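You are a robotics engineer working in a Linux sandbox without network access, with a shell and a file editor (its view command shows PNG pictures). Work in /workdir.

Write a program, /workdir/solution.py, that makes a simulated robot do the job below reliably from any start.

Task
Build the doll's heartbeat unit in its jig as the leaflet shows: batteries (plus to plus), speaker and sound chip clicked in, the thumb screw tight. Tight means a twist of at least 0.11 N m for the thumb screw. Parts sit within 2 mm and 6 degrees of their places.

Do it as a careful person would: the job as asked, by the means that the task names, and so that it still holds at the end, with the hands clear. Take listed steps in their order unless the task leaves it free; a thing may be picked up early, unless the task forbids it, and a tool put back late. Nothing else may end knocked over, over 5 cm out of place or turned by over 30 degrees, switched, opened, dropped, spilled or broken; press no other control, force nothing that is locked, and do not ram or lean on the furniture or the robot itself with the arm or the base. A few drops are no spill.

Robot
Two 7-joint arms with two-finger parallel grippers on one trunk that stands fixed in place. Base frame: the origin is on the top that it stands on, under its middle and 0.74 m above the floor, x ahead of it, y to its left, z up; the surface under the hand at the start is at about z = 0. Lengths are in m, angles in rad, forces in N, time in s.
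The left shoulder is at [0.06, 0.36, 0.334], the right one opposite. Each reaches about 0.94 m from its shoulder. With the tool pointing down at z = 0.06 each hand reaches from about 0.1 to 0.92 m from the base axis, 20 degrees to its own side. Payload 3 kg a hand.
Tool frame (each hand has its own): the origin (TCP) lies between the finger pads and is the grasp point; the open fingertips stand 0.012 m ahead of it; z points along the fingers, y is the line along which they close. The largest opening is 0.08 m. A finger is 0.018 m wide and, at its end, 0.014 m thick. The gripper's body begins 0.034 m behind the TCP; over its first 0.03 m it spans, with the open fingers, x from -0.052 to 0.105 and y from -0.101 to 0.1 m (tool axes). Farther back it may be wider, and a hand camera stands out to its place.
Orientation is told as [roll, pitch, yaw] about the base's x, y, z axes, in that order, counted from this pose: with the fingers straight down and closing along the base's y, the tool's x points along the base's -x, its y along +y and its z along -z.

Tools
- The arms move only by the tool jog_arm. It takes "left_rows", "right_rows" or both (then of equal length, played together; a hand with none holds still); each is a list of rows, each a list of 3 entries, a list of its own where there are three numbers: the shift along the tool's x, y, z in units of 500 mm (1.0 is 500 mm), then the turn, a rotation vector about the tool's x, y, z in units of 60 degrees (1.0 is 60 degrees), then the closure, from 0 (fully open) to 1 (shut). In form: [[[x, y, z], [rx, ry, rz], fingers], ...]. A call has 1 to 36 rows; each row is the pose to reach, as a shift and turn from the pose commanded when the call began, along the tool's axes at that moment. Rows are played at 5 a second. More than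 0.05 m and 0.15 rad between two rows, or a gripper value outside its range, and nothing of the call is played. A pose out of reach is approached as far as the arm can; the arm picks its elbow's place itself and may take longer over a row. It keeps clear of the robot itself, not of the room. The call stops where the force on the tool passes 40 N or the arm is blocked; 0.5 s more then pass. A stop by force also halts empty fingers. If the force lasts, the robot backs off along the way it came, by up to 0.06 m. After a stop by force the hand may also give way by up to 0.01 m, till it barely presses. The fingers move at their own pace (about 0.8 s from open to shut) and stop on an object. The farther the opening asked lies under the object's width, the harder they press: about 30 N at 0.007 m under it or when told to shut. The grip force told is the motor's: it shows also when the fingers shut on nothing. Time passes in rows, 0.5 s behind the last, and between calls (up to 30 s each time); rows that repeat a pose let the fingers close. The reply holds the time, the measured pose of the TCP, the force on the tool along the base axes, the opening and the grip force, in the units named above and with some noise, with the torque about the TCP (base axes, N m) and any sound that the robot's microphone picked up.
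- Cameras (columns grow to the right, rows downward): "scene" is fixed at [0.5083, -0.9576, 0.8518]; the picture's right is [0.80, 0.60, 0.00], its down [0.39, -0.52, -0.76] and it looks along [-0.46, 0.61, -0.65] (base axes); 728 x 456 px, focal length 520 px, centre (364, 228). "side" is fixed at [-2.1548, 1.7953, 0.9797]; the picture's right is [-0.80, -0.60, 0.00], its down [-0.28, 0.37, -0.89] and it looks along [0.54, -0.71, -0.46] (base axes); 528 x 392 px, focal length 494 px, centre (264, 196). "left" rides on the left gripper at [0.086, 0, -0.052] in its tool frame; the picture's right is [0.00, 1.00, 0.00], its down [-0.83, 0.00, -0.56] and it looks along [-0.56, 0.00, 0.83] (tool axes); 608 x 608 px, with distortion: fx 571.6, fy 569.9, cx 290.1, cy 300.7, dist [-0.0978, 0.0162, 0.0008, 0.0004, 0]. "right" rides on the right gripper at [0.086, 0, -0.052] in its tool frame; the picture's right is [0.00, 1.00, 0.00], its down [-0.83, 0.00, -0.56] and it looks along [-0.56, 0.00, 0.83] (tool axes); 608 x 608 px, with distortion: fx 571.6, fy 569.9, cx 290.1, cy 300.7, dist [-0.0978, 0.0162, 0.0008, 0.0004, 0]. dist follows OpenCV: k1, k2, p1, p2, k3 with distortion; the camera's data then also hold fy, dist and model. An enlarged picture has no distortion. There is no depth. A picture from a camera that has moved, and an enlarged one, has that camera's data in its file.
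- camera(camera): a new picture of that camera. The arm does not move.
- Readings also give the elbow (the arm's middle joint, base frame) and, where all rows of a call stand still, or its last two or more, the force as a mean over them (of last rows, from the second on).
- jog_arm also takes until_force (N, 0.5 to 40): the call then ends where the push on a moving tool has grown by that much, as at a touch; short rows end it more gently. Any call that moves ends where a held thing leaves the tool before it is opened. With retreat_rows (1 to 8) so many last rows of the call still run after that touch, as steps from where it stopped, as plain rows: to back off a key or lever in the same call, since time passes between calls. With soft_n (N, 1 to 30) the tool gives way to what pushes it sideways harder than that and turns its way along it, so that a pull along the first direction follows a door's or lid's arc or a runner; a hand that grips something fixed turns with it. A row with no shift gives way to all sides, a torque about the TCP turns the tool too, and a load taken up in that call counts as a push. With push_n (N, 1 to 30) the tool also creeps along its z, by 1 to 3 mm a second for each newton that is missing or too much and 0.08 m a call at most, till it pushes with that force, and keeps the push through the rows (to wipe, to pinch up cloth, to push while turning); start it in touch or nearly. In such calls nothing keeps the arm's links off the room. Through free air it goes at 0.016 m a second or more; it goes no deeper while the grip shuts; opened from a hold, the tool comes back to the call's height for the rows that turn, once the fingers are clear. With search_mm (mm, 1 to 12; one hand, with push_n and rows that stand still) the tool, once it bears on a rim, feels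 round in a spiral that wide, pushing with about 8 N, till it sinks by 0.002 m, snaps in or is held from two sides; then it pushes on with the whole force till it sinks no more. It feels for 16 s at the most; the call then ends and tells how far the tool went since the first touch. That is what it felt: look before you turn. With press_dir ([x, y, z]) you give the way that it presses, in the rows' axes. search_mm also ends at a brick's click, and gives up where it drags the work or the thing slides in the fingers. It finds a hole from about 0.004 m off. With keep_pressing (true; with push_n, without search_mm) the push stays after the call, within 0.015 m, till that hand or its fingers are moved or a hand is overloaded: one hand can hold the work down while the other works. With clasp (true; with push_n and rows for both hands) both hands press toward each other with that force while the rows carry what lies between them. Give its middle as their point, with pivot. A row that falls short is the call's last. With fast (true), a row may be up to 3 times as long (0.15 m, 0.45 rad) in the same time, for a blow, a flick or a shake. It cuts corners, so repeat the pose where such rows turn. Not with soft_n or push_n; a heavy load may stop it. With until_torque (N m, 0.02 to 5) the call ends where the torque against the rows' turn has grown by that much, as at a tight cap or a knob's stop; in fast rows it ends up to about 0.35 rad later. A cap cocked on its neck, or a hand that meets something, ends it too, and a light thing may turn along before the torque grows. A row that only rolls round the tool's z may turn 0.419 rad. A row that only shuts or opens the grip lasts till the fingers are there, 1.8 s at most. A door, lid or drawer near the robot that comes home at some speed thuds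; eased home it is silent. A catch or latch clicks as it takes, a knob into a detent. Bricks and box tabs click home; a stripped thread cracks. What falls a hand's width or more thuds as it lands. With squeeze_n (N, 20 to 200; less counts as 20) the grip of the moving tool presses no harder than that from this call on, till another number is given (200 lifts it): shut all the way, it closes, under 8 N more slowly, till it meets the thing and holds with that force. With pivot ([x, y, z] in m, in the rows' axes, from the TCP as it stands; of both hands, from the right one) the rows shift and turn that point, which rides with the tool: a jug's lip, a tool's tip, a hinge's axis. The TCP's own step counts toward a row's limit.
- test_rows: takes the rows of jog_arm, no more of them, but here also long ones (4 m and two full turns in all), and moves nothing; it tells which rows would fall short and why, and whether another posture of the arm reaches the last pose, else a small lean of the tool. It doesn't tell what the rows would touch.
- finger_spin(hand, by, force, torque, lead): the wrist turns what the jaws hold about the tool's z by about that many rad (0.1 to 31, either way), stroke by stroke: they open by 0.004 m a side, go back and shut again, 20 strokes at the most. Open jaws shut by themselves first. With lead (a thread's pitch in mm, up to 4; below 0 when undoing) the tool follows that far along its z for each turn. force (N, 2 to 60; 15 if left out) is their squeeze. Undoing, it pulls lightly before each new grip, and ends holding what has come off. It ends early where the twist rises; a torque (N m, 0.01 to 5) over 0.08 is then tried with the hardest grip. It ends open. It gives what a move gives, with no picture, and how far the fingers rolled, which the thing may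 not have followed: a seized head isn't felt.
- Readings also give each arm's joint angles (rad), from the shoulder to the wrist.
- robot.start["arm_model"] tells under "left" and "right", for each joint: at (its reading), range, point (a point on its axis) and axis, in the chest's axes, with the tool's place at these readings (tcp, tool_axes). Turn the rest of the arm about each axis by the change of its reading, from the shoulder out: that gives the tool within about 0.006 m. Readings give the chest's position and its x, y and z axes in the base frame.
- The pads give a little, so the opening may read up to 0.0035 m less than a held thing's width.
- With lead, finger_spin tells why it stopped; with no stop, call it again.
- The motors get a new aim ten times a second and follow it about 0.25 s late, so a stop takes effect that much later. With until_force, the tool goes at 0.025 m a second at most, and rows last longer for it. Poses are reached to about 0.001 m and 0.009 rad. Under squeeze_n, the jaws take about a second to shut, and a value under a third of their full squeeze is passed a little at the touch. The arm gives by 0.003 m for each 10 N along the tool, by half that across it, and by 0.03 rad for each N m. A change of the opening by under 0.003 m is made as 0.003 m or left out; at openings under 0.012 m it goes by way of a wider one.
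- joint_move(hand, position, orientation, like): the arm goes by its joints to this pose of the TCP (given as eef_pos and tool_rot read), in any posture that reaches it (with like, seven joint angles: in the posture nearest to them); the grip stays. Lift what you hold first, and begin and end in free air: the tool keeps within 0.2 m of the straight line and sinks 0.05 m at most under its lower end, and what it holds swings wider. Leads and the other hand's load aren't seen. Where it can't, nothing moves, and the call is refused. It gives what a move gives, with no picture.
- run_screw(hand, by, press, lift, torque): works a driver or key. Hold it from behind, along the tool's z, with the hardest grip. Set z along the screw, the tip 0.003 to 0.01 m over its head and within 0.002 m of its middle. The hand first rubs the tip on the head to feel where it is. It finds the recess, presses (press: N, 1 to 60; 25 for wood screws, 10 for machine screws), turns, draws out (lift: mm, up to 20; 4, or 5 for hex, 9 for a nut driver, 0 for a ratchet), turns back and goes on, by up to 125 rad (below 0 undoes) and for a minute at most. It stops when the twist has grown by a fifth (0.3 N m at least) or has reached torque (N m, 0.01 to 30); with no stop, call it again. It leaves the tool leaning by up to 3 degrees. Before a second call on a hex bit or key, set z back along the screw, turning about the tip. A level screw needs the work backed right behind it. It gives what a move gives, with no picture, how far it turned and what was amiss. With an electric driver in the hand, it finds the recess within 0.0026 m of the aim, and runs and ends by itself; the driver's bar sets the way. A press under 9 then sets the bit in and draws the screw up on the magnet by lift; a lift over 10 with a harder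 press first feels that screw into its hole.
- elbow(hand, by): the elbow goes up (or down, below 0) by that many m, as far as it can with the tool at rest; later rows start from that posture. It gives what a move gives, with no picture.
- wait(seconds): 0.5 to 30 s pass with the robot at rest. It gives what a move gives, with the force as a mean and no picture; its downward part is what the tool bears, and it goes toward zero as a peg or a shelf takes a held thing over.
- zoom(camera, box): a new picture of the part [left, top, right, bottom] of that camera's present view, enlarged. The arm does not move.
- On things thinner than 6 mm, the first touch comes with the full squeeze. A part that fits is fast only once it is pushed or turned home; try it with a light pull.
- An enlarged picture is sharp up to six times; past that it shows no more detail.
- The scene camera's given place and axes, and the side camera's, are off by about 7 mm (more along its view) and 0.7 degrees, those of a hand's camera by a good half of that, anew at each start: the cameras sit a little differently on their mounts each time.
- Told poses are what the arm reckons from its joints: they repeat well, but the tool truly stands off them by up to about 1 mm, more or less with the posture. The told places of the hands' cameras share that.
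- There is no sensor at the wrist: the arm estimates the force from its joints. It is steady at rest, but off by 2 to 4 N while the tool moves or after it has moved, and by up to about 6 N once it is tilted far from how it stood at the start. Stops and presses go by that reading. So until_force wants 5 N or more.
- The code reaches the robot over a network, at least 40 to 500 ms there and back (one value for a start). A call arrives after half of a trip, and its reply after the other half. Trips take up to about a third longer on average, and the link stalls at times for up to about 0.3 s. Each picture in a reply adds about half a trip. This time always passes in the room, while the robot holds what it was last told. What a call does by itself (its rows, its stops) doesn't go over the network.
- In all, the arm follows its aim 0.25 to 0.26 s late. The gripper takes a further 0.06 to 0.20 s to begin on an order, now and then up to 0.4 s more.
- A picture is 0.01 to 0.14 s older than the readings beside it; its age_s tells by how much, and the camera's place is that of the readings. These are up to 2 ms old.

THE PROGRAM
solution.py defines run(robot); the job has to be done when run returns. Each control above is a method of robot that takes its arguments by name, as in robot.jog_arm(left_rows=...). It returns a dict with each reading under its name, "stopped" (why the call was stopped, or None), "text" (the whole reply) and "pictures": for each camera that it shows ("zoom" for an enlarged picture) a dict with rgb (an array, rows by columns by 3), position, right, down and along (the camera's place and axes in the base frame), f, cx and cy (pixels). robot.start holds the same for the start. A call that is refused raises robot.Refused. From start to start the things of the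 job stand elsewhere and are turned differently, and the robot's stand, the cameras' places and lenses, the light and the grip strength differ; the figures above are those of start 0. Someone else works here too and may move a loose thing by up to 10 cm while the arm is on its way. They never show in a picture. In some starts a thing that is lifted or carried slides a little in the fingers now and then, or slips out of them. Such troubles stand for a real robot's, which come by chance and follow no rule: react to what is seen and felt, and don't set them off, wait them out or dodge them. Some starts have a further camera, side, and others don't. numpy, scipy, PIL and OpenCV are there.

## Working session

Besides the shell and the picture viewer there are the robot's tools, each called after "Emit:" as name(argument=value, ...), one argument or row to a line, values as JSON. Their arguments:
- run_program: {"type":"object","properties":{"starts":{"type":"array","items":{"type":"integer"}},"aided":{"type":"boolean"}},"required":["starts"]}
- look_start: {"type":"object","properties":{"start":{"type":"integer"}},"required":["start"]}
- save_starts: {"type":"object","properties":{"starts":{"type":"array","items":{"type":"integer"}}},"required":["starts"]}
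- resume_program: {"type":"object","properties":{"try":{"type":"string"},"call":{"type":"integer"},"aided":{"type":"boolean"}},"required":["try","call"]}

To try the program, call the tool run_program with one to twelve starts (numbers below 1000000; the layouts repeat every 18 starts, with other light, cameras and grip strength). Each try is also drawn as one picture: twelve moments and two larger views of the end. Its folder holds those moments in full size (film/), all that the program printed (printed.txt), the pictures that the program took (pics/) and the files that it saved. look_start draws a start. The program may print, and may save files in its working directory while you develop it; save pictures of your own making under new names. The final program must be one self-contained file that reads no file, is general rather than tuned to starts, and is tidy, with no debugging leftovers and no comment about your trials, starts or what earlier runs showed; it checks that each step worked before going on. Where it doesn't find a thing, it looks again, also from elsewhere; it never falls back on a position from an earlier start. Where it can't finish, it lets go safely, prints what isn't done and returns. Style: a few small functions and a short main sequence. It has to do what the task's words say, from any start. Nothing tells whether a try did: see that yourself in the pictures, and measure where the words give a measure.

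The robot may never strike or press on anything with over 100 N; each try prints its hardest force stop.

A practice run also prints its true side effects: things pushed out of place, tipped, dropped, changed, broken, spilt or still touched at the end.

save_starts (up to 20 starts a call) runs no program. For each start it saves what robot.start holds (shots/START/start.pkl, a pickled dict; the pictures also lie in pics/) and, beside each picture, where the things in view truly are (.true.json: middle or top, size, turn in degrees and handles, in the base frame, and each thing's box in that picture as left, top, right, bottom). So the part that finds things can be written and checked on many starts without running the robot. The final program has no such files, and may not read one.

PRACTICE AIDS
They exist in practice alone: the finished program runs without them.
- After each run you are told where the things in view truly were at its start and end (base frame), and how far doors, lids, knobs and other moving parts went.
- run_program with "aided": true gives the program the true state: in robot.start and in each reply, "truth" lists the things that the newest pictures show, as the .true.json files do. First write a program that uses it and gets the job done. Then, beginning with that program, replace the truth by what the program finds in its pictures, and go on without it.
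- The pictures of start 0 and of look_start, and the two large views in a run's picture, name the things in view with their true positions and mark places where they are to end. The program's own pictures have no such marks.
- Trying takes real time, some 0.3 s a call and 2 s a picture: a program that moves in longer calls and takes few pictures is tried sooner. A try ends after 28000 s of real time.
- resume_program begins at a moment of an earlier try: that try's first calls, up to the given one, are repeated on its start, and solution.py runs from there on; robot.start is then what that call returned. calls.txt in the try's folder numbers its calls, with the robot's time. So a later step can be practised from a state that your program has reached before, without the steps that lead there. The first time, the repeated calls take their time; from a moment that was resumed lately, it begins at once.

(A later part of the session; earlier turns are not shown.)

```bash
cd /workdir && sed -n 1,420p solution.py
```

```text
"""Builds the doll's heartbeat unit in its jig, guided by the hand cameras.

Lengths are in mm and angles in degrees. A pose is a 4 x 4 matrix. In a part's own
frame z is up and, once it is built in, y runs along the case toward the battery bay.
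"""
import copy
from contextlib import suppress
from dataclasses import dataclass, replace
from itertools import product

import cv2
import numpy as np
from numpy.linalg import inv, norm
from scipy.spatial.transform import Rotation


class Trouble(Exception):
    """A step did not work out."""


# ---------------------------------------------------------------- poses

def pose(x=0.0, y=0.0, z=0.0, roll=0.0, pitch=0.0, yaw=0.0):
    matrix = np.eye(4)
    matrix[:3, :3] = Rotation.from_euler('xyz', [roll, pitch, yaw], degrees=True).as_matrix()
    matrix[:3, 3] = x, y, z
    return matrix


def poses(rows):
    """One pose for each row of x, y, z, roll, pitch and yaw."""
    matrices = np.tile(np.eye(4), (len(rows), 1, 1))
    matrices[:, :3, :3] = Rotation.from_euler('xyz', rows[:, 3:], degrees=True).as_matrix()
    matrices[:, :3, 3] = rows[:, :3]
    return matrices


def numbers(matrix):
    """The x, y, z, roll, pitch and yaw of a pose."""
    return np.r_[matrix[:3, 3], Rotation.from_matrix(matrix[:3, :3]).as_euler('xyz', degrees=True)]


def apply(matrix, points):
    return points @ np.swapaxes(matrix[..., :3, :3], -1, -2) + matrix[..., None, :3, 3]


def turn_between(a, b):
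    """The rotation vector from pose a to pose b, in a's axes (rad)."""
    return Rotation.from_matrix(a[:3, :3].T @ b[:3, :3]).as_rotvec()


def blend(a, b, share):
    between = a + (b - a) * share
    between[:3, :3] = a[:3, :3] @ Rotation.from_rotvec(turn_between(a, b) * share).as_matrix()
    return between


def steps(a, b, longest):
    """Poses along the straight way from a to b, short enough for rows."""
    count = int(np.ceil(max(1, norm((b - a)[:3, 3]) / longest, norm(turn_between(a, b)) / 0.14)))
    return [blend(a, b, (k + 1) / count) for k in range(count)]


def wrap(angle):
    return (angle + 180) % 360 - 180


def at_height(matrix, z):
    return pose(z=z - matrix[2, 3]) @ matrix


def heading(matrix):
    """The yaw of a part, or of a tool however it leans."""
    return np.degrees(np.arctan2(-matrix[0, 1], matrix[1, 1]))


def level(place, limit=3.5):
    """The pose made level, unless it leans by more than the limit."""
    return pose(*place[:3, 3], yaw=heading(place)) if place[2, 2] > np.cos(np.radians(limit)) else place


DOWN = pose(pitch=180)      # the tool with its fingers straight down
FINGERTIP = 12.4            # how far the fingers reach beyond the TCP
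HIGH = 370                  # the TCP's height for long swings
CLEAR = 75                  # the TCP's height at which the empty fingers pass over all parts

# ---------------------------------------------------------------- shapes

class Shape:
    """What a thing looks like: points on its edges and spots of known colour.

    An edge row holds a point, the edge's direction, the normal of its face and how far that
    face may be turned toward the eye (little for the outline of a round side).
    A spot row holds a point, the normal of its face and the number of a colour.
    Shiny brass is better known by its silhouette: solids are the corners of its convex pieces.
    """

    def __init__(self, edges=(), spots=(), solids=()):
        self.edges, self.spots, self.solids = np.reshape(edges, (-1, 10)), np.reshape(spots, (-1, 7)), solids

    def __add__(self, other):
        return Shape(np.r_[self.edges, other.edges], np.r_[self.spots, other.spots])

    def at(self, *args, **kwargs):
        return self.moved(pose(*args, **kwargs))

    def moved(self, matrix):
        e, s, turn = self.edges, self.spots, matrix[:3, :3].T
        return Shape(np.c_[apply(matrix, e[:, :3]), e[:, 3:6] @ turn, e[:, 6:9] @ turn, e[:, 9]],
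                     np.c_[apply(matrix, s[:, :3]), s[:, 3:6] @ turn, s[:, 6]], [apply(matrix, p) for p in self.solids])


def join(shapes):
    return sum(shapes, Shape())


def line(a, b, normal=(0, 0, 1), facing=1.0):
    a, b = np.array(a, float), np.array(b, float)
    shares = np.linspace(0.12, 0.88, int(np.clip(norm(b - a) / 2, 2, 14)))
    return Shape([[*(a + (b - a) * s), *(b - a) / norm(b - a), *normal, facing] for s in shares])


def spots(colour, xs, ys, z=0):
    return Shape(spots=[[x, y, z, 0, 0, 1, COLOURS.index(colour)] for x in xs for y in ys])


def rectangle(hx, hy, z=0, colour=None):
    corners = [(-hx, -hy, z), (hx, -hy, z), (hx, hy, z), (-hx, hy, z)]
    shape = join(line(corners[k - 1], corners[k]) for k in range(4))
    return shape + spots(colour, [-0.7 * hx, 0, 0.7 * hx], [-0.7 * hy, 0.7 * hy], z) if colour else shape


def box(hx, hy, bottom, top, colour):
    hz = (top - bottom) / 2
    faces = join((rectangle(hx, hy, hz, colour).at(roll=a) + rectangle(hx, hz, hy, colour).at(roll=a + 90)
                  + rectangle(hz, hy, hx, colour).at(pitch=a + 90)) for a in (0, 180))
    return faces.at(z=bottom + hz)


def around(shape, count):
    return join(shape.at(yaw=yaw) for yaw in np.arange(count) * 360 / count)


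def circle(r, z=0, normal=(0, 0, 1)):
    return around(Shape([r, 0, z, 0, 1, 0, *normal, 1]), int(np.clip(3 * r, 12, 36)))


def rim(r, z, up):
    return circle(r, z, (0, 0, up)) + circle(r, z, (1, 0, 0))


def tube(r, bottom, top, colour):
    outline = around(line((r, 0, bottom), (r, 0, top), (1, 0, 0), facing=0.1), 64)
    side = spots(colour, np.array([-0.3, 0, 0.3]) * (top - bottom), [0], r).at(z=(top + bottom) / 2, pitch=90)
    return outline + around(side, 12)


def mirrored(shape):
    """The shape in all four quadrants."""
    return join(shape.moved(np.diag([sx, sy, 1, 1.0])) for sx, sy in product((1, -1), repeat=2))


def overhung(shape, z):
    """What shows of a shape under something wider that begins at height z."""
    edges, spots = shape.edges[shape.edges[:, 2] < z], shape.spots[shape.spots[:, 2] < z]
    for rows, normals in (edges, edges[:, 6:9]), (spots, spots[:, 3:6]):
        normals[:, 2] -= 3 / (z - rows[:, 2])
        normals /= norm(normals, axis=1, keepdims=True)
    return Shape(edges, spots)


COLOURS = ['bench', 'dark', 'black', 'metal', 'cream', 'pink', 'red', 'orange', 'gold', 'brass', 'green', 'blue']

JIG_SHAPE = (rectangle(44.8, 89.8, 7.3) + spots('cream', [-39], range(-36, 37, 6), 8) + mirrored(
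    circle(3.7, 9.6).at(38, 82) + spots('dark', [10, 24], [10, 35, 60, 80], 8)
    + line((0, 68.65, 11.7), (30, 68.65, 11.7)) + line((0, 73.25, 11.7), (34, 73.25, 11.7))
    + line((30, 23, 11.7), (30, 68, 11.7)) + line((34.6, 23, 11.7), (34.6, 73, 11.7))))

CASE_SHAPE = (rectangle(29.3, 67.9, 4) + rectangle(25.75, 64.3, 9.2) + rectangle(23.1, 61.65, 9.2)
              + join(circle(3.4, 10.5).at(x, y) for x, y in product((-15.5, 15.5), (-55, -13)))
              + circle(4.8, 28) + circle(1.95, 28) + spots('cream', [-24.4, 24.4], range(-60, 61, 20), 9.2)
              + join(spots('red', [x - 2.5, x, x + 2.5], [16.65], 4) + spots('red', [x], [14.15, 19.15], 4)
                     for x in (-10.25, 14.9)))

LID_SHAPE = (box(29.3, 67.8, 0.3, 27.6, 'pink') + circle(2.4, 27.7) + spots('red', [-4, 4], [28, 34, 40], 28)
             + spots('pink', [-4, 4], [-40, -34, -28, 28, 34, 40]).at(roll=180))

BOARD_SHAPE = (rectangle(20, 26, 1.6) + circle(1.9, 1.6).at(-15.5, 21) + circle(1.9, 1.6).at(-15.5, -21)
               + (circle(11.3, 7.3) + circle(13.8, 7.3) + around(spots('dark', [12.5], [0], 7.3), 8)).at(2, 9.5)
               + (rectangle(11.85, 5.7, 5.6) + rectangle(9.3, 3.4, 5.6)).at(2, -15.4)
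               + spots('green', [-18, 18], [-14, -7, 0, 14], 1.6) + spots('green', [-8, 12], [-24, 24.5], 1.6))

BATTERY_SHAPE = (tube(7.1, -24.5, 8, 'blue') + tube(7.1, 8, 23.5, 'orange') + circle(7.1, 8, (1, 0, 0))
                 + rim(7, -25, -1) + rim(7, 24, 1)).at(z=7, roll=90)

SPEAKER_SHAPE = (tube(11, 1, 13, 'black') + circle(10.9, 0.8, (1, 0, 0)) + circle(10.9, 13, (1, 0, 0))
                 + circle(9.9, 14.3) + around(spots('metal', [3, 7], [0], 14), 8)
                 + (circle(9.9) + around(spots('black', [3, 7], [0]), 8)).at(roll=180))

CHIP_BODY = box(10.9, 5.7, 5.2, 14.6, 'red')
CHIP_SHAPE = Shape(CHIP_BODY.edges[CHIP_BODY.edges[:, 2] > 6], CHIP_BODY.spots)     # a holder hides the rest
WHOLE_CHIP = CHIP_BODY + overhung(box(8.9, 2.9, 0, 5, 'gold'), 4.9)

SCREW_SHAPE = (tube(9.7, 9.6, 17.5, 'brass') + circle(9.6, 9.6, (1, 0, 0)) + circle(9.4, 17.9)
               + around(spots('gold', [3, 7], [0], 18), 6))
SCREW_BELOW = (SCREW_SHAPE + circle(9.6, 9.6, (0, 0, -1)) + rim(4.8, 6.2, -1) + tube(4.8, 6.2, 9.6, 'brass')
               + tube(1.9, 0, 6.2, 'brass') + circle(1.5, 0, (0, 0, -1)))
SCREW_SOLID = Shape(solids=[(circle(r, bottom) + circle(r, top)).edges[:, :3]
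                            for r, bottom, top in ((9.7, 9.8, 18), (4.7, 6.3, 10), (1.8, 0, 7))])

LEAFLET_SHAPE = (join(line((0, y, 0), (0, y + 105, 0)) for y in range(-210, 210, 105))     # from the middle of its foot
                 + join(line((0, y, 0), (30, y, 59)) for y in (-210, 210))
                 + spots('cream', [2], range(-200, 201, 20), 4) + spots('bench', [-6], range(-200, 201, 20))
                 + spots('bench', [4, 10], [-222, 222]))
LEAFLET_CORNERS = np.array([(x, y, z) for x, z in ((2, 0), (135, 265)) for y in (-215, 215)])

HAND_CORNERS = np.array([(x, y, -34) for x in (-24, 0, 24) for y in (-100, 100)]
                        + [(x, y, z) for x, z in ((-52, -44), (110, -50)) for y in (-20, 0, 20)])


def fingers(width):
    """What the hand's camera sees of the fingers, in the tool's frame."""
    pad = (line((8.78, 9.5, -6), (8.78, 9.5, 8), (1, 0, 0)) + line((8.1, 0, 10.3), (8.1, 13, 10.3), (1, 0, 0))
           + spots('black', [-8.5, -3, 3], [2, 8], 8.8).at(pitch=90)).at(y=width / 2)
    return pad + pad.moved(np.diag([1, -1, 1, 1.0]))


# ---------------------------------------------------------------- parts

@dataclass(frozen=True, eq=False)
class Part:
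    name: str
    shape: Shape
    colour: str                 # its main colour
    size: tuple                 # half its width, half its length, its height
    symmetry: int = 360         # the least turn about z that changes nothing; 0 if it is round
    host: 'Part' = None         # what it goes into
    seat: np.ndarray = None     # its place in the host's frame
    grasp: np.ndarray = None    # the tool's place in its own frame, before pointing down
    width: float = 0            # its width between the fingers
    entered: float = 0          # the height over its seat under which it is past the rim
    clicks: bool = False
    rolls: bool = False         # whether it is round about its y
    lie: np.ndarray = None      # if it has toppled: where the upright part's frame is in this one
    passes: tuple = ()          # and how the hands hold it in turn to bring it upright

    def corners(self, place):
        x, y, z = self.size
        return apply(place, np.array(list(product((-x, x), (-y, y), (0, z)))))

    def in_jig(self):
        return self.host.in_jig() @ self.seat if self.host else np.eye(4)


JIG = Part('jig', JIG_SHAPE, 'dark', (45, 90, 12))
CASE = Part('case', CASE_SHAPE, 'cream', (29.3, 68, 28), 360, JIG, pose(z=8), pose(z=28), 9.6, 1)
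BATTERIES = [Part(name, BATTERY_SHAPE, 'blue', (7, 25, 14), 360, CASE, pose(12.5 * side, 33.4, 4),
                  pose(2.5 * side, 0, 14), 50, 11, clicks=True, rolls=True)
             for name, side in (('first battery', 1), ('second battery', -1))]
BOARD = Part('board', BOARD_SHAPE, 'green', (20, 26, 7.3), 360, CASE, pose(0, -34, 10.5),
             pose(2, 8.5, 14.8, yaw=90), 27.6, 1.5)
CHIP = Part('sound chip', CHIP_SHAPE, 'red', (11, 6, 15), 180, BOARD, pose(2, -15.4, 2),
            pose(z=18.4, yaw=90), 22, 2.4, clicks=True)
SPEAKER = Part('speaker', SPEAKER_SHAPE, 'black', (11, 11, 14), 0, BOARD, pose(2, 9.5, 2.3),
               pose(z=16, yaw=90), 22, 3, clicks=True)
LID = Part('lid', LID_SHAPE, 'pink', (29.4, 68, 28), 360, CASE, pose(z=4), pose(z=21, yaw=90), 58.8, 2.5)
SCREW = Part('thumb screw', SCREW_SHAPE, 'gold', (10, 10, 18), 0, LID, pose(z=21.7), pose(z=20, yaw=90), 19.4, 4)


def toppled(part, shape, lie, height, grasp, width, *passes):
    """A part as it may lie after a fall. It is picked up by one end, which leaves the other to the next hand."""
    on_head, size = lie[2, 2] < -0.9, (*np.maximum(part.size[:2], 11), height)
    return replace(part, shape=shape.moved(lie), lie=lie, size=size, grasp=grasp, width=width, passes=passes,
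                   symmetry=min(part.symmetry, 180) if on_head else 360, rolls=not on_head and part.symmetry == 0)


CHIP_BY_TAB = replace(CHIP, shape=WHOLE_CHIP, grasp=pose(z=-8.2, roll=180), width=6)
CHIP_BY_FACES = replace(CHIP, grasp=pose(z=19.6), width=12)
SPEAKER_BY_TOP = replace(SPEAKER, grasp=pose(z=19.2, yaw=90))
LID_BY_TOP = replace(LID, grasp=pose(z=28.5, yaw=90))
SCREW_BY_TOP = replace(SCREW, grasp=pose(z=23, yaw=90))
SCREW_BY_COLLAR = replace(SCREW, shape=SCREW_BELOW, grasp=pose(z=-3.4, roll=180, yaw=90), width=9.6)
LIES = {
    CHIP: [CHIP,
           toppled(CHIP, WHOLE_CHIP, pose(0, -8, 6, roll=-90), 12, pose(0, -13, 13.8, yaw=90), 18, CHIP),
           toppled(CHIP, WHOLE_CHIP, pose(z=15, roll=180), 15, pose(z=23.2, yaw=90), 18, CHIP),
           toppled(CHIP, WHOLE_CHIP, pose(0, 7.5, 11, pitch=-90, yaw=90), 22, pose(0, -8, 24, yaw=90), 12,
                   CHIP_BY_TAB, CHIP_BY_FACES)],
    SPEAKER: [SPEAKER,
              toppled(SPEAKER, SPEAKER_SHAPE, pose(0, -7, 11, roll=-90), 22, pose(0, -10.7, 14.3, yaw=90), 22,
                      SPEAKER_BY_TOP),
              toppled(SPEAKER, SPEAKER_SHAPE, pose(z=14, roll=180), 14, pose(z=21.2, yaw=90), 22, SPEAKER_BY_TOP)],
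    LID: [LID, toppled(LID, LID_SHAPE, pose(z=28, roll=180), 28, pose(z=28.5, yaw=90), 58.8, LID_BY_TOP)],
    SCREW: [replace(SCREW, shape=SCREW_SOLID),
            toppled(SCREW, SCREW_SOLID, pose(0, -12, 10, roll=-90), 20, pose(0, -16.5, 13.8, yaw=90), 4, SCREW_BY_TOP),
            toppled(SCREW, SCREW_SOLID, pose(z=18, roll=180), 18, pose(z=21.5, yaw=90), 9.6, SCREW_BY_TOP),
            toppled(SCREW, SCREW_SOLID, pose(0, -9, 1.3, roll=-50), 20, pose(0, 7.5, 19.5, yaw=-90), 19.4,
                    SCREW_BY_COLLAR, SCREW_BY_TOP)]}

# ---------------------------------------------------------------- seeing

def camera_pose(picture):
    matrix = pose(*np.multiply(picture['position'], 1000))
    axes = np.transpose([picture['right'], picture['down'], picture['along']])
    matrix[:3, :3] = Rotation.from_matrix(axes).as_matrix()
    return matrix


def colour_maps(rgb, grey):
    """For each of COLOURS, where the picture has it; grey is the colour of the bench."""
    hue, sat, val = cv2.split(cv2.cvtColor(cv2.GaussianBlur(rgb, (0, 0), 0.7) / np.float32(grey), cv2.COLOR_RGB2HSV))
    reddish = (hue > 325) | (hue < 15)
    maps = dict(dark=(val < 0.82) & (sat < 0.3), black=(val < 0.55) & (sat < 0.4),
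                metal=(val > 0.55) & ((sat < 0.2) | (hue > 15) & (hue < 62)),
                cream=(val > 1.25) & (sat < 0.2), bench=(val > 0.55) & (val < 1.3) & (sat < 0.18),
                pink=reddish & (sat > 0.09) & (sat < 0.48), red=reddish & (sat > 0.42),
                orange=(hue > 15) & (hue < 33) & (sat > 0.64),
                gold=((hue > 39.5) & (sat > 0.45) | (hue > 32) & (sat > 0.66)) & (hue < 62),
                brass=(hue > 12) & (hue < 62) & (sat > 0.6),
                green=(hue > 90) & (hue < 165) & (sat > 0.16), blue=(hue > 205) & (hue < 245) & (sat > 0.25))
    return np.array([maps[name] for name in COLOURS])


class View:
    """A picture of a hand's camera, freed of distortion, and where it was taken."""

    def __init__(self, picture, hand):
        self.hand, self.tool, self.width = hand, hand.tool, hand.width
        self.focus = np.array([picture['f'], picture.get('fy', picture['f'])])
        self.centre = np.array([picture['cx'], picture['cy']]) - 0.5
        lens = np.array([[self.focus[0], 0, self.centre[0]], [0, self.focus[1], self.centre[1]], [0, 0, 1]])
        maps = cv2.initUndistortRectifyMap(lens, np.array(picture.get('dist', [0.0] * 5), float), None, lens,
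                                           picture['rgb'].shape[1::-1], cv2.CV_32FC1)
        self.rgb = cv2.remap(picture['rgb'], *maps, cv2.INTER_CUBIC).astype(np.float32)
        if hand.grey is None:
            hand.grey = np.median(self.rgb.reshape(-1, 3), axis=0)
        self.colours = colour_maps(self.rgb, hand.grey)
        gold = np.uint8(self.colours[COLOURS.index('gold')] | self.colours[COLOURS.index('brass')])
        self.gold = np.float32(cv2.morphologyEx(gold, cv2.MORPH_CLOSE, np.ones((5, 5), np.uint8)))
        self.light = np.sqrt(np.maximum(self.rgb, 0) + 4)
        smooth = cv2.GaussianBlur(self.light, (0, 0), 1)
        slope = np.gradient(smooth, axis=1) + 1j * np.gradient(smooth, axis=0)
        self.grain = (slope ** 2).sum(2) / ((abs(slope) ** 2).sum(2) + 0.1)
        self.clear = np.pad(np.ones(np.subtract(self.rgb.shape[:2], 8), np.uint8), 4)

    @property
    def camera(self):
        return self.tool @ self.hand.mount

    def pixels(self, points):
        """Where points, given in the camera's frame, lie in the picture."""
        return points[..., :2] / np.maximum(points[..., 2:], 1) * self.focus + self.centre

    def without(self, *bodies):
        """The same view, blind where these bodies (their corners in the base frame) are."""
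        view = copy.copy(self)
        view.clear = self.clear.copy()
        for corners in bodies:
            cv2.fillConvexPoly(view.clear, cv2.convexHull(np.int32(self.pixels(apply(inv(self.camera), corners)))), 0)
        return view

    def without_fingers(self):
        finger = np.array([(x, self.width / 2 + y, z) for x in (-10, 10)
                           for y, z in ((-0.5, 11), (14, 11), (-0.5, -25), (26, -25))])
        return self.without(apply(self.tool, finger), apply(self.tool, finger * [1, -1, 1]))

    def on_level(self, pixels, z):
        """The points at height z that these pixels show."""
        camera = self.camera
        rays = np.c_[(pixels - self.centre) / self.focus, np.ones(len(pixels))] @ camera[:3, :3].T
        return camera[:3, 3] + rays * (z - camera[2, 3]) / rays[:, 2:]

    def index(self, pixels):
        u, v = np.moveaxis(np.rint(pixels).astype(int), -1, 0)
        return v.clip(0, len(self.clear) - 1), u.clip(0, self.clear.shape[1] - 1)

    def sees(self, points):
        return self.clear[self.index(self.pixels(apply(inv(self.camera), points)))] > 0

    def bare(self, points):
        """For each point, whether the bench is seen through it."""
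        at = self.index(self.pixels(apply(inv(self.camera), points)))
        return self.colours[COLOURS.index('bench')][at] & (self.clear[at] > 0)

    def project(self, rows, normals, place):
        """Pixels of a shape's rows at one or many places before the camera, and how they face it."""
        points = apply(place, rows[:, :3])
        eye = inv(place)[..., None, :3, 3] - rows[:, :3]
        return points, (eye * normals).sum(-1) / norm(eye, axis=-1)

    def edge_pixels(self, edges, place):
        """Pixels and unit normals of edge points, and which of them face the camera."""
        points, facing = self.project(edges, edges[:, 6:9], place)
        pixels = self.pixels(points)
        along = self.pixels(apply(place, edges[:, :3] + 0.1 * edges[:, 3:6])) - pixels
        across = along[..., ::-1] * [-1, 1] / (norm(along, axis=-1, keepdims=True) + 1e-9)
        return pixels, across, (facing > 0) & (facing <= edges[:, 9])

    def overlap(self, solids, place):
        """How well convex solids at a place before the camera match the gold in the picture round them."""
        outlines = [self.pixels(apply(place, solid)) for solid in solids]
        cell = 0.5 * self.focus[0] / max(place[2, 3], 30)
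        corner, drawn = outlines[0].mean(0) - 40 * cell, np.zeros((80, 80), np.float32)
        for outline in outlines:
            cv2.fillConvexPoly(drawn, cv2.convexHull(np.int32((outline - corner) / cell * 16)), 1, shift=4)
        seen = cv2.warpAffine(self.gold, np.c_[np.eye(2) * cell, corner], (80, 80),
                              flags=cv2.INTER_LINEAR | cv2.WARP_INVERSE_MAP)
        return (seen * drawn).sum() / np.maximum(seen, drawn).sum()

    def likeness(self, shape, places, blur):
        """How well the picture shows the shape at each of many places before the camera, 0 to 1."""
        if shape.solids:
            return np.array([self.overlap(shape.solids, place) for place in places])
        grain = cv2.GaussianBlur(np.float32(np.dstack([self.grain.real, self.grain.imag])), (0, 0), blur)
        pixels, across, shown = self.edge_pixels(shape.edges, places)
        at = self.index(pixels)
        doubled = np.stack([across[..., 0] ** 2 - across[..., 1] ** 2, 2 * across.prod(-1)], -1)
        agree = np.tanh((grain[at] * doubled).sum(-1) * (1 + blur))
        score = (np.where(self.clear[at], agree, 0.3) * shown).sum(1) / np.maximum(shown.sum(1), 1)
        points, facing = self.project(shape.spots, shape.spots[:, 3:6], places)
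```

Emit:
run_program(
  starts=[226,227,228,229,230,231,232,233,234,235,236,243],
)

```text
start 226: the program ran to its end; ended at 771 s after 293 calls; force stops 0; side effects: none; picture: runs/055_start226/film.png
truly, at the start (base frame, m): heartbeat case middle [0.343, 0.144, 0.014], turned -116.0 degrees; circuit board middle [0.34, -0.22, 0.018], turned -90.0 degrees; heartbeat lid middle [0.159, 0.133, 0.014], turned -95.0 degrees; battery middle [0.318, -0.305, 0.013], turned -90.0 degrees; battery middle [0.362, -0.305, 0.013], turned -90.0 degrees; speaker middle [0.189, -0.144, 0.007], turned -63.0 degrees; sound chip middle [0.2, -0.004, 0.019], turned -90.0 degrees; thumb screw middle [0.2, -0.037, 0.015], turned -90.0 degrees; leaflet middle [0.554, 0.079, 0.133], turned -92.0 degrees; hollow doll leg middle [0.309, 0.312, 0.016], turned -90.0 degrees; hollow doll head middle [0.31, 0.395, 0.031], turned -90.0 degrees
truly, at the end (base frame, m): heartbeat case middle [0.29, -0.06, 0.022], turned -90.0 degrees; circuit board middle [0.29, -0.094, 0.022], turned -90.0 degrees; heartbeat lid middle [0.29, -0.06, 0.026], turned -90.0 degrees; battery middle [0.302, -0.026, 0.019], turned -90.0 degrees; battery middle [0.277, -0.027, 0.019], turned -90.0 degrees; speaker middle [0.292, -0.085, 0.028], turned -41.0 degrees; sound chip middle [0.292, -0.11, 0.028], turned -90.0 degrees; thumb screw middle [0.29, -0.06, 0.042], turned -108.0 degrees; leaflet middle [0.554, 0.079, 0.133], turned -92.0 degrees; hollow doll arm middle [0.31, 0.915, 0.016], turned -90.0 degrees; hollow doll leg middle [0.309, 0.983, 0.016], turned -90.0 degrees

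start 227: the program ran to its end; ended at 654 s after 237 calls; force stops 0; side effects: none; picture: runs/055_start227/film.png
truly, at the start (base frame, m): heartbeat case middle [0.374, 0.129, 0.014], turned -75.0 degrees; circuit board middle [0.343, -0.217, 0.018], turned -88.0 degrees; heartbeat lid middle [0.176, 0.109, 0.014], turned -116.0 degrees; battery middle [0.318, -0.305, 0.013], turned -90.0 degrees; battery middle [0.362, -0.305, 0.013], turned -90.0 degrees; leaflet middle [0.563, 0.025, 0.133], turned -93.0 degrees; hollow doll leg middle [0.309, 0.312, 0.016], turned -90.0 degrees; hollow doll head middle [0.31, 0.395, 0.031], turned -90.0 degrees
truly, at the end (base frame, m): heartbeat case middle [0.29, -0.06, 0.022], turned -90.0 degrees; circuit board middle [0.291, -0.094, 0.022], turned -89.0 degrees; heartbeat lid middle [0.29, -0.06, 0.026], turned -90.0 degrees; battery middle [0.277, -0.027, 0.019], turned -90.0 degrees; battery middle [0.302, -0.027, 0.019], turned -89.0 degrees; speaker middle [0.292, -0.085, 0.028], turned -70.0 degrees; sound chip middle [0.293, -0.11, 0.028], turned -89.0 degrees; thumb screw middle [0.29, -0.06, 0.042], turned -109.0 degrees; leaflet middle [0.563, 0.025, 0.133], turned -93.0 degrees; hollow doll arm middle [0.31, 0.915, 0.016], turned -90.0 degrees; hollow doll leg middle [0.309, 0.983, 0.016], turned -90.0 degrees

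start 228: the program ran to its end; ended at 662 s after 238 calls; force stops 0; side effects: none; picture: runs/055_start228/film.png
truly, at the start (base frame, m): heartbeat case middle [0.371, 0.123, 0.014], turned -100.0 degrees; circuit board middle [0.34, -0.22, 0.018], turned -90.0 degrees; heartbeat lid middle [0.263, 0.176, 0.014], turned -94.0 degrees; battery middle [0.318, -0.305, 0.013], turned -90.0 degrees; battery middle [0.362, -0.305, 0.013], turned -90.0 degrees; speaker middle [0.133, -0.064, 0.007], turned -57.0 degrees; thumb screw middle [0.2, -0.037, 0.015], turned -90.0 degrees; leaflet middle [0.546, -0.049, 0.133], turned -92.0 degrees; hollow doll leg middle [0.309, 0.312, 0.016], turned -90.0 degrees; hollow doll head middle [0.31, 0.395, 0.031], turned -90.0 degrees
truly, at the end (base frame, m): heartbeat case middle [0.29, -0.06, 0.022], turned -90.0 degrees; circuit board middle [0.29, -0.094, 0.022], turned -89.0 degrees; heartbeat lid middle [0.29, -0.06, 0.026], turned -90.0 degrees; battery middle [0.277, -0.027, 0.019], turned -89.0 degrees; battery middle [0.302, -0.027, 0.019], turned -90.0 degrees; speaker middle [0.292, -0.085, 0.028], turned -56.0 degrees; sound chip middle [0.293, -0.11, 0.028], turned -89.0 degrees; thumb screw middle [0.29, -0.06, 0.042], turned -108.0 degrees; leaflet middle [0.546, -0.049, 0.133], turned -92.0 degrees

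start 229: the program ran to its end; ended at 711 s after 252 calls; force stops 0; side effects: none; picture: runs/055_start229/film.png
truly, at the start (base frame, m): heartbeat case middle [0.387, 0.136, 0.014], turned -59.0 degrees; circuit board middle [0.344, -0.222, 0.018], turned -88.0 degrees; heartbeat lid middle [0.222, 0.161, 0.014], turned -124.0 degrees; leaflet middle [0.569, -0.18, 0.133], turned -94.0 degrees; hollow doll leg middle [0.309, 0.312, 0.016], turned -90.0 degrees; hollow doll head middle [0.31, 0.395, 0.031], turned -90.0 degrees
truly, at the end (base frame, m): heartbeat case middle [0.29, -0.06, 0.022], turned -90.0 degrees; circuit board middle [0.29, -0.094, 0.022], turned -90.0 degrees; heartbeat lid middle [0.29, -0.06, 0.026], turned -90.0 degrees; battery middle [0.302, -0.026, 0.019], turned -90.0 degrees; battery middle [0.277, -0.026, 0.019], turned -89.0 degrees; speaker middle [0.292, -0.084, 0.028], turned -74.0 degrees; thumb screw middle [0.29, -0.06, 0.042], turned -138.0 degrees; leaflet middle [0.569, -0.18, 0.133], turned -94.0 degrees

start 230: the program ran to its end; ended at 695 s after 251 calls; force stops 0; side effects: none; picture: runs/055_start230/film.png
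truly, at the start (base frame, m): heartbeat case middle [0.338, 0.171, 0.014], turned -84.0 degrees; circuit board middle [0.34, -0.22, 0.018], turned -90.0 degrees; heartbeat lid middle [0.146, 0.136, 0.014], turned -109.0 degrees; battery middle [0.318, -0.305, 0.013], turned -90.0 degrees; battery middle [0.362, -0.305, 0.013], turned -90.0 degrees; speaker middle [0.19, -0.145, 0.007], turned -52.0 degrees; sound chip middle [0.2, -0.004, 0.019], turned -90.0 degrees; thumb screw middle [0.2, -0.037, 0.015], turned -90.0 degrees; leaflet middle [0.546, 0.04, 0.133], turned -81.0 degrees; hollow doll leg middle [0.309, 0.312, 0.016], turned -90.0 degrees; hollow doll head middle [0.31, 0.395, 0.031], turned -90.0 degrees
truly, at the end (base frame, m): heartbeat case middle [0.29, -0.06, 0.022], turned -90.0 degrees; circuit board middle [0.291, -0.094, 0.022], turned -89.0 degrees; heartbeat lid middle [0.29, -0.06, 0.026], turned -90.0 degrees; battery middle [0.302, -0.027, 0.019], turned -89.0 degrees; battery middle [0.277, -0.027, 0.019], turned -89.0 degrees; speaker middle [0.292, -0.085, 0.028], turned -51.0 degrees; thumb screw middle [0.29, -0.06, 0.042], turned -108.0 degrees; leaflet middle [0.546, 0.04, 0.133], turned -81.0 degrees

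start 231: the program ran to its end; ended at 800 s after 306 calls; force stops 0; side effects: none; picture: runs/055_start231/film.png
truly, at the start (base frame, m): heartbeat case middle [0.409, 0.127, 0.014], turned -112.0 degrees; circuit board middle [0.34, -0.22, 0.018], turned -90.0 degrees; heartbeat lid middle [0.241, 0.164, 0.014], turned -103.0 degrees; battery middle [0.318, -0.305, 0.013], turned -90.0 degrees; battery middle [0.362, -0.305, 0.013], turned -90.0 degrees; speaker middle [0.207, -0.113, 0.007], turned -60.0 degrees; leaflet middle [0.582, -0.102, 0.133], turned -89.0 degrees; hollow doll leg middle [0.309, 0.312, 0.016], turned -90.0 degrees
truly, at the end (base frame, m): heartbeat case middle [0.29, -0.06, 0.022], turned -90.0 degrees; circuit board middle [0.29, -0.094, 0.022], turned -89.0 degrees; heartbeat lid middle [0.29, -0.06, 0.026], turned -90.0 degrees; battery middle [0.302, -0.027, 0.019], turned -89.0 degrees; battery middle [0.277, -0.027, 0.019], turned -90.0 degrees; speaker middle [0.292, -0.084, 0.028], turned -59.0 degrees; sound chip middle [0.292, -0.109, 0.028], turned -89.0 degrees; thumb screw middle [0.29, -0.06, 0.042], turned -110.0 degrees; leaflet middle [0.582, -0.102, 0.133], turned -89.0 degrees

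start 232: the program ran to its end; ended at 826 s after 289 calls; force stops 0; side effects: none; picture: runs/055_start232/film.png
truly, at the start (base frame, m): heartbeat case middle [0.345, 0.144, 0.014], turned -82.0 degrees; circuit board middle [0.332, -0.22, 0.018], turned -93.0 degrees; heartbeat lid middle [0.184, 0.112, 0.014], turned -95.0 degrees; battery middle [0.318, -0.305, 0.013], turned -90.0 degrees; battery middle [0.362, -0.305, 0.013], turned -90.0 degrees; speaker middle [0.192, -0.089, 0.007], turned -82.0 degrees; sound chip middle [0.2, -0.004, 0.019], turned -90.0 degrees; thumb screw middle [0.2, -0.037, 0.015], turned -90.0 degrees; leaflet middle [0.543, -0.176, 0.133], turned -92.0 degrees; hollow doll leg middle [0.309, 0.312, 0.016], turned -90.0 degrees; hollow doll head middle [0.31, 0.395, 0.031], turned -90.0 degrees
truly, at the end (base frame, m): heartbeat case middle [0.29, -0.06, 0.022], turned -90.0 degrees; circuit board middle [0.291, -0.094, 0.022], turned -89.0 degrees; heartbeat lid middle [0.29, -0.06, 0.026], turned -90.0 degrees; battery middle [0.302, -0.026, 0.019], turned -89.0 degrees; battery middle [0.277, -0.026, 0.019], turned -90.0 degrees; speaker middle [0.293, -0.084, 0.028], turned -80.0 degrees; sound chip middle [0.293, -0.109, 0.028], turned -89.0 degrees; thumb screw middle [0.29, -0.06, 0.042], turned -125.0 degrees; leaflet middle [0.543, -0.176, 0.133], turned -92.0 degrees

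start 233: the program ran to its end; ended at 743 s after 289 calls; force stops 0; side effects: none; picture: runs/055_start233/film.png
truly, at the start (base frame, m): heartbeat case middle [0.381, 0.159, 0.014], turned -65.0 degrees; circuit board middle [0.331, -0.221, 0.018], turned -90.0 degrees; heartbeat lid middle [0.188, 0.153, 0.014], turned -100.0 degrees; battery middle [0.318, -0.305, 0.013], turned -90.0 degrees; battery middle [0.362, -0.305, 0.013], turned -90.0 degrees; speaker middle [0.169, -0.153, 0.007], turned -52.0 degrees; thumb screw middle [0.2, -0.037, 0.015], turned -90.0 degrees; leaflet middle [0.556, -0.15, 0.133], turned -91.0 degrees; hollow doll leg middle [0.309, 0.312, 0.016], turned -90.0 degrees; hollow doll head middle [0.31, 0.395, 0.031], turned -90.0 degrees
truly, at the end (base frame, m): heartbeat case middle [0.29, -0.06, 0.022], turned -90.0 degrees; circuit board middle [0.29, -0.093, 0.022], turned -90.0 degrees; heartbeat lid middle [0.29, -0.059, 0.026], turned -90.0 degrees; battery middle [0.302, -0.026, 0.019], turned -90.0 degrees; battery middle [0.277, -0.026, 0.019], turned -90.0 degrees; speaker middle [0.292, -0.084, 0.028], turned -48.0 degrees; sound chip middle [0.292, -0.109, 0.028], turned -89.0 degrees; thumb screw middle [0.29, -0.06, 0.042], turned -108.0 degrees; leaflet middle [0.556, -0.15, 0.133], turned -91.0 degrees; hollow doll arm middle [0.31, 0.915, 0.016], turned -90.0 degrees; hollow doll leg middle [0.309, 0.983, 0.016], turned -90.0 degrees

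start 234: the program ran to its end; ended at 605 s after 246 calls; force stops 0; side effects: none; picture: runs/055_start234/film.png
truly, at the start (base frame, m): heartbeat case middle [0.322, 0.143, 0.014], turned -84.0 degrees; circuit board middle [0.33, -0.216, 0.018], turned -89.0 degrees; heartbeat lid middle [0.123, 0.014, 0.014], turned -109.0 degrees; battery middle [0.318, -0.305, 0.013], turned -90.0 degrees; battery middle [0.362, -0.305, 0.013], turned -90.0 degrees; speaker middle [0.187, -0.175, 0.007], turned -63.0 degrees; sound chip middle [0.2, -0.004, 0.019], turned -90.0 degrees; thumb screw middle [0.2, -0.037, 0.015], turned -90.0 degrees; leaflet middle [0.559, -0.155, 0.133], turned -91.0 degrees; hollow doll leg middle [0.309, 0.312, 0.016], turned -90.0 degrees; hollow doll head middle [0.31, 0.395, 0.031], turned -90.0 degrees
truly, at the end (base frame, m): heartbeat case middle [0.29, -0.06, 0.022], turned -90.0 degrees; heartbeat lid middle [0.29, -0.06, 0.026], turned -89.0 degrees; thumb screw middle [0.29, -0.06, 0.042], turned -75.0 degrees; leaflet middle [0.559, -0.155, 0.133], turned -91.0 degrees

start 235: the program ran to its end; ended at 717 s after 287 calls; force stops 0; side effects: none; picture: runs/055_start235/film.png
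truly, at the start (base frame, m): heartbeat case middle [0.325, 0.145, 0.014], turned -72.0 degrees; circuit board middle [0.35, -0.218, 0.018], turned -84.0 degrees; heartbeat lid middle [0.198, 0.12, 0.014], turned -115.0 degrees; battery middle [0.318, -0.305, 0.013], turned -90.0 degrees; battery middle [0.362, -0.305, 0.013], turned -90.0 degrees; speaker middle [0.148, -0.127, 0.007], turned -108.0 degrees; sound chip middle [0.2, -0.004, 0.019], turned -90.0 degrees; thumb screw middle [0.2, -0.037, 0.015], turned -90.0 degrees; leaflet middle [0.558, -0.046, 0.133], turned -95.0 degrees; hollow doll leg middle [0.309, 0.312, 0.016], turned -90.0 degrees; hollow doll head middle [0.31, 0.395, 0.031], turned -90.0 degrees; leaflet middle [0.569, 0.66, 0.133], turned -90.0 degrees
truly, at the end (base frame, m): heartbeat case middle [0.29, -0.06, 0.022], turned -90.0 degrees; circuit board middle [0.291, -0.094, 0.022], turned -90.0 degrees; heartbeat lid middle [0.29, -0.06, 0.026], turned -89.0 degrees; battery middle [0.302, -0.027, 0.019], turned -89.0 degrees; battery middle [0.277, -0.027, 0.019], turned -90.0 degrees; speaker middle [0.293, -0.085, 0.028], turned -108.0 degrees; sound chip middle [0.293, -0.11, 0.028], turned -90.0 degrees; thumb screw middle [0.29, -0.06, 0.042], turned -93.0 degrees; leaflet middle [0.558, -0.046, 0.133], turned -95.0 degrees; hollow doll leg middle [0.309, 0.983, 0.016], turned -90.0 degrees

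start 236: the program ran to its end; ended at 610 s after 238 calls; force stops 0; side effects: none; picture: runs/055_start236/film.png
truly, at the start (base frame, m): heartbeat case middle [0.331, 0.182, 0.014], turned -68.0 degrees; circuit board middle [0.34, -0.22, 0.018], turned -90.0 degrees; heartbeat lid middle [0.108, 0.061, 0.014], turned -97.0 degrees; battery middle [0.318, -0.305, 0.013], turned -90.0 degrees; battery middle [0.362, -0.305, 0.013], turned -90.0 degrees; speaker middle [0.148, -0.112, 0.007], turned -87.0 degrees; leaflet middle [0.559, -0.009, 0.133], turned -87.0 degrees; hollow doll leg middle [0.309, 0.312, 0.016], turned -90.0 degrees; hollow doll head middle [0.31, 0.395, 0.031], turned -90.0 degrees
truly, at the end (base frame, m): heartbeat case middle [0.29, -0.06, 0.022], turned -90.0 degrees; circuit board middle [0.29, -0.094, 0.022], turned -89.0 degrees; heartbeat lid middle [0.29, -0.06, 0.026], turned -90.0 degrees; battery middle [0.302, -0.026, 0.019], turned -89.0 degrees; battery middle [0.277, -0.027, 0.019], turned -88.0 degrees; speaker middle [0.292, -0.084, 0.028], turned -87.0 degrees; sound chip middle [0.292, -0.109, 0.028], turned -89.0 degrees; thumb screw middle [0.29, -0.06, 0.042], turned -108.0 degrees; leaflet middle [0.559, -0.009, 0.133], turned -87.0 degrees; hollow doll arm middle [0.31, 0.915, 0.016], turned -90.0 degrees; hollow doll leg middle [0.31, 0.983, 0.016], turned -90.0 degrees

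start 243: the program ran to its end; ended at 674 s after 267 calls; force stops 0; side effects: none; picture: runs/055_start243/film.png
truly, at the start (base frame, m): heartbeat case middle [0.477, -0.01, 0.014], turned -65.0 degrees; circuit board middle [0.395, -0.372, 0.018], turned -89.0 degrees; heartbeat lid middle [0.143, -0.114, 0.014], turned -128.0 degrees; battery middle [0.368, -0.455, 0.013], turned -90.0 degrees; battery middle [0.412, -0.455, 0.013], turned -90.0 degrees; speaker middle [0.211, -0.231, 0.007], turned -67.0 degrees; hollow doll leg middle [0.359, 0.162, 0.016], turned -90.0 degrees; leaflet middle [0.569, -0.333, 0.133], turned -89.0 degrees
truly, at the end (base frame, m): heartbeat case middle [0.34, -0.21, 0.022], turned -90.0 degrees; circuit board middle [0.341, -0.244, 0.022], turned -90.0 degrees; heartbeat lid middle [0.34, -0.21, 0.026], turned -90.0 degrees; battery middle [0.327, -0.176, 0.019], turned -90.0 degrees; battery middle [0.352, -0.176, 0.019], turned -89.0 degrees; thumb screw middle [0.34, -0.21, 0.042], turned -140.0 degrees; hollow doll leg middle [0.359, 0.162, 0.016], turned -90.0 degrees; leaflet middle [0.569, -0.333, 0.133], turned -89.0 degrees
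```

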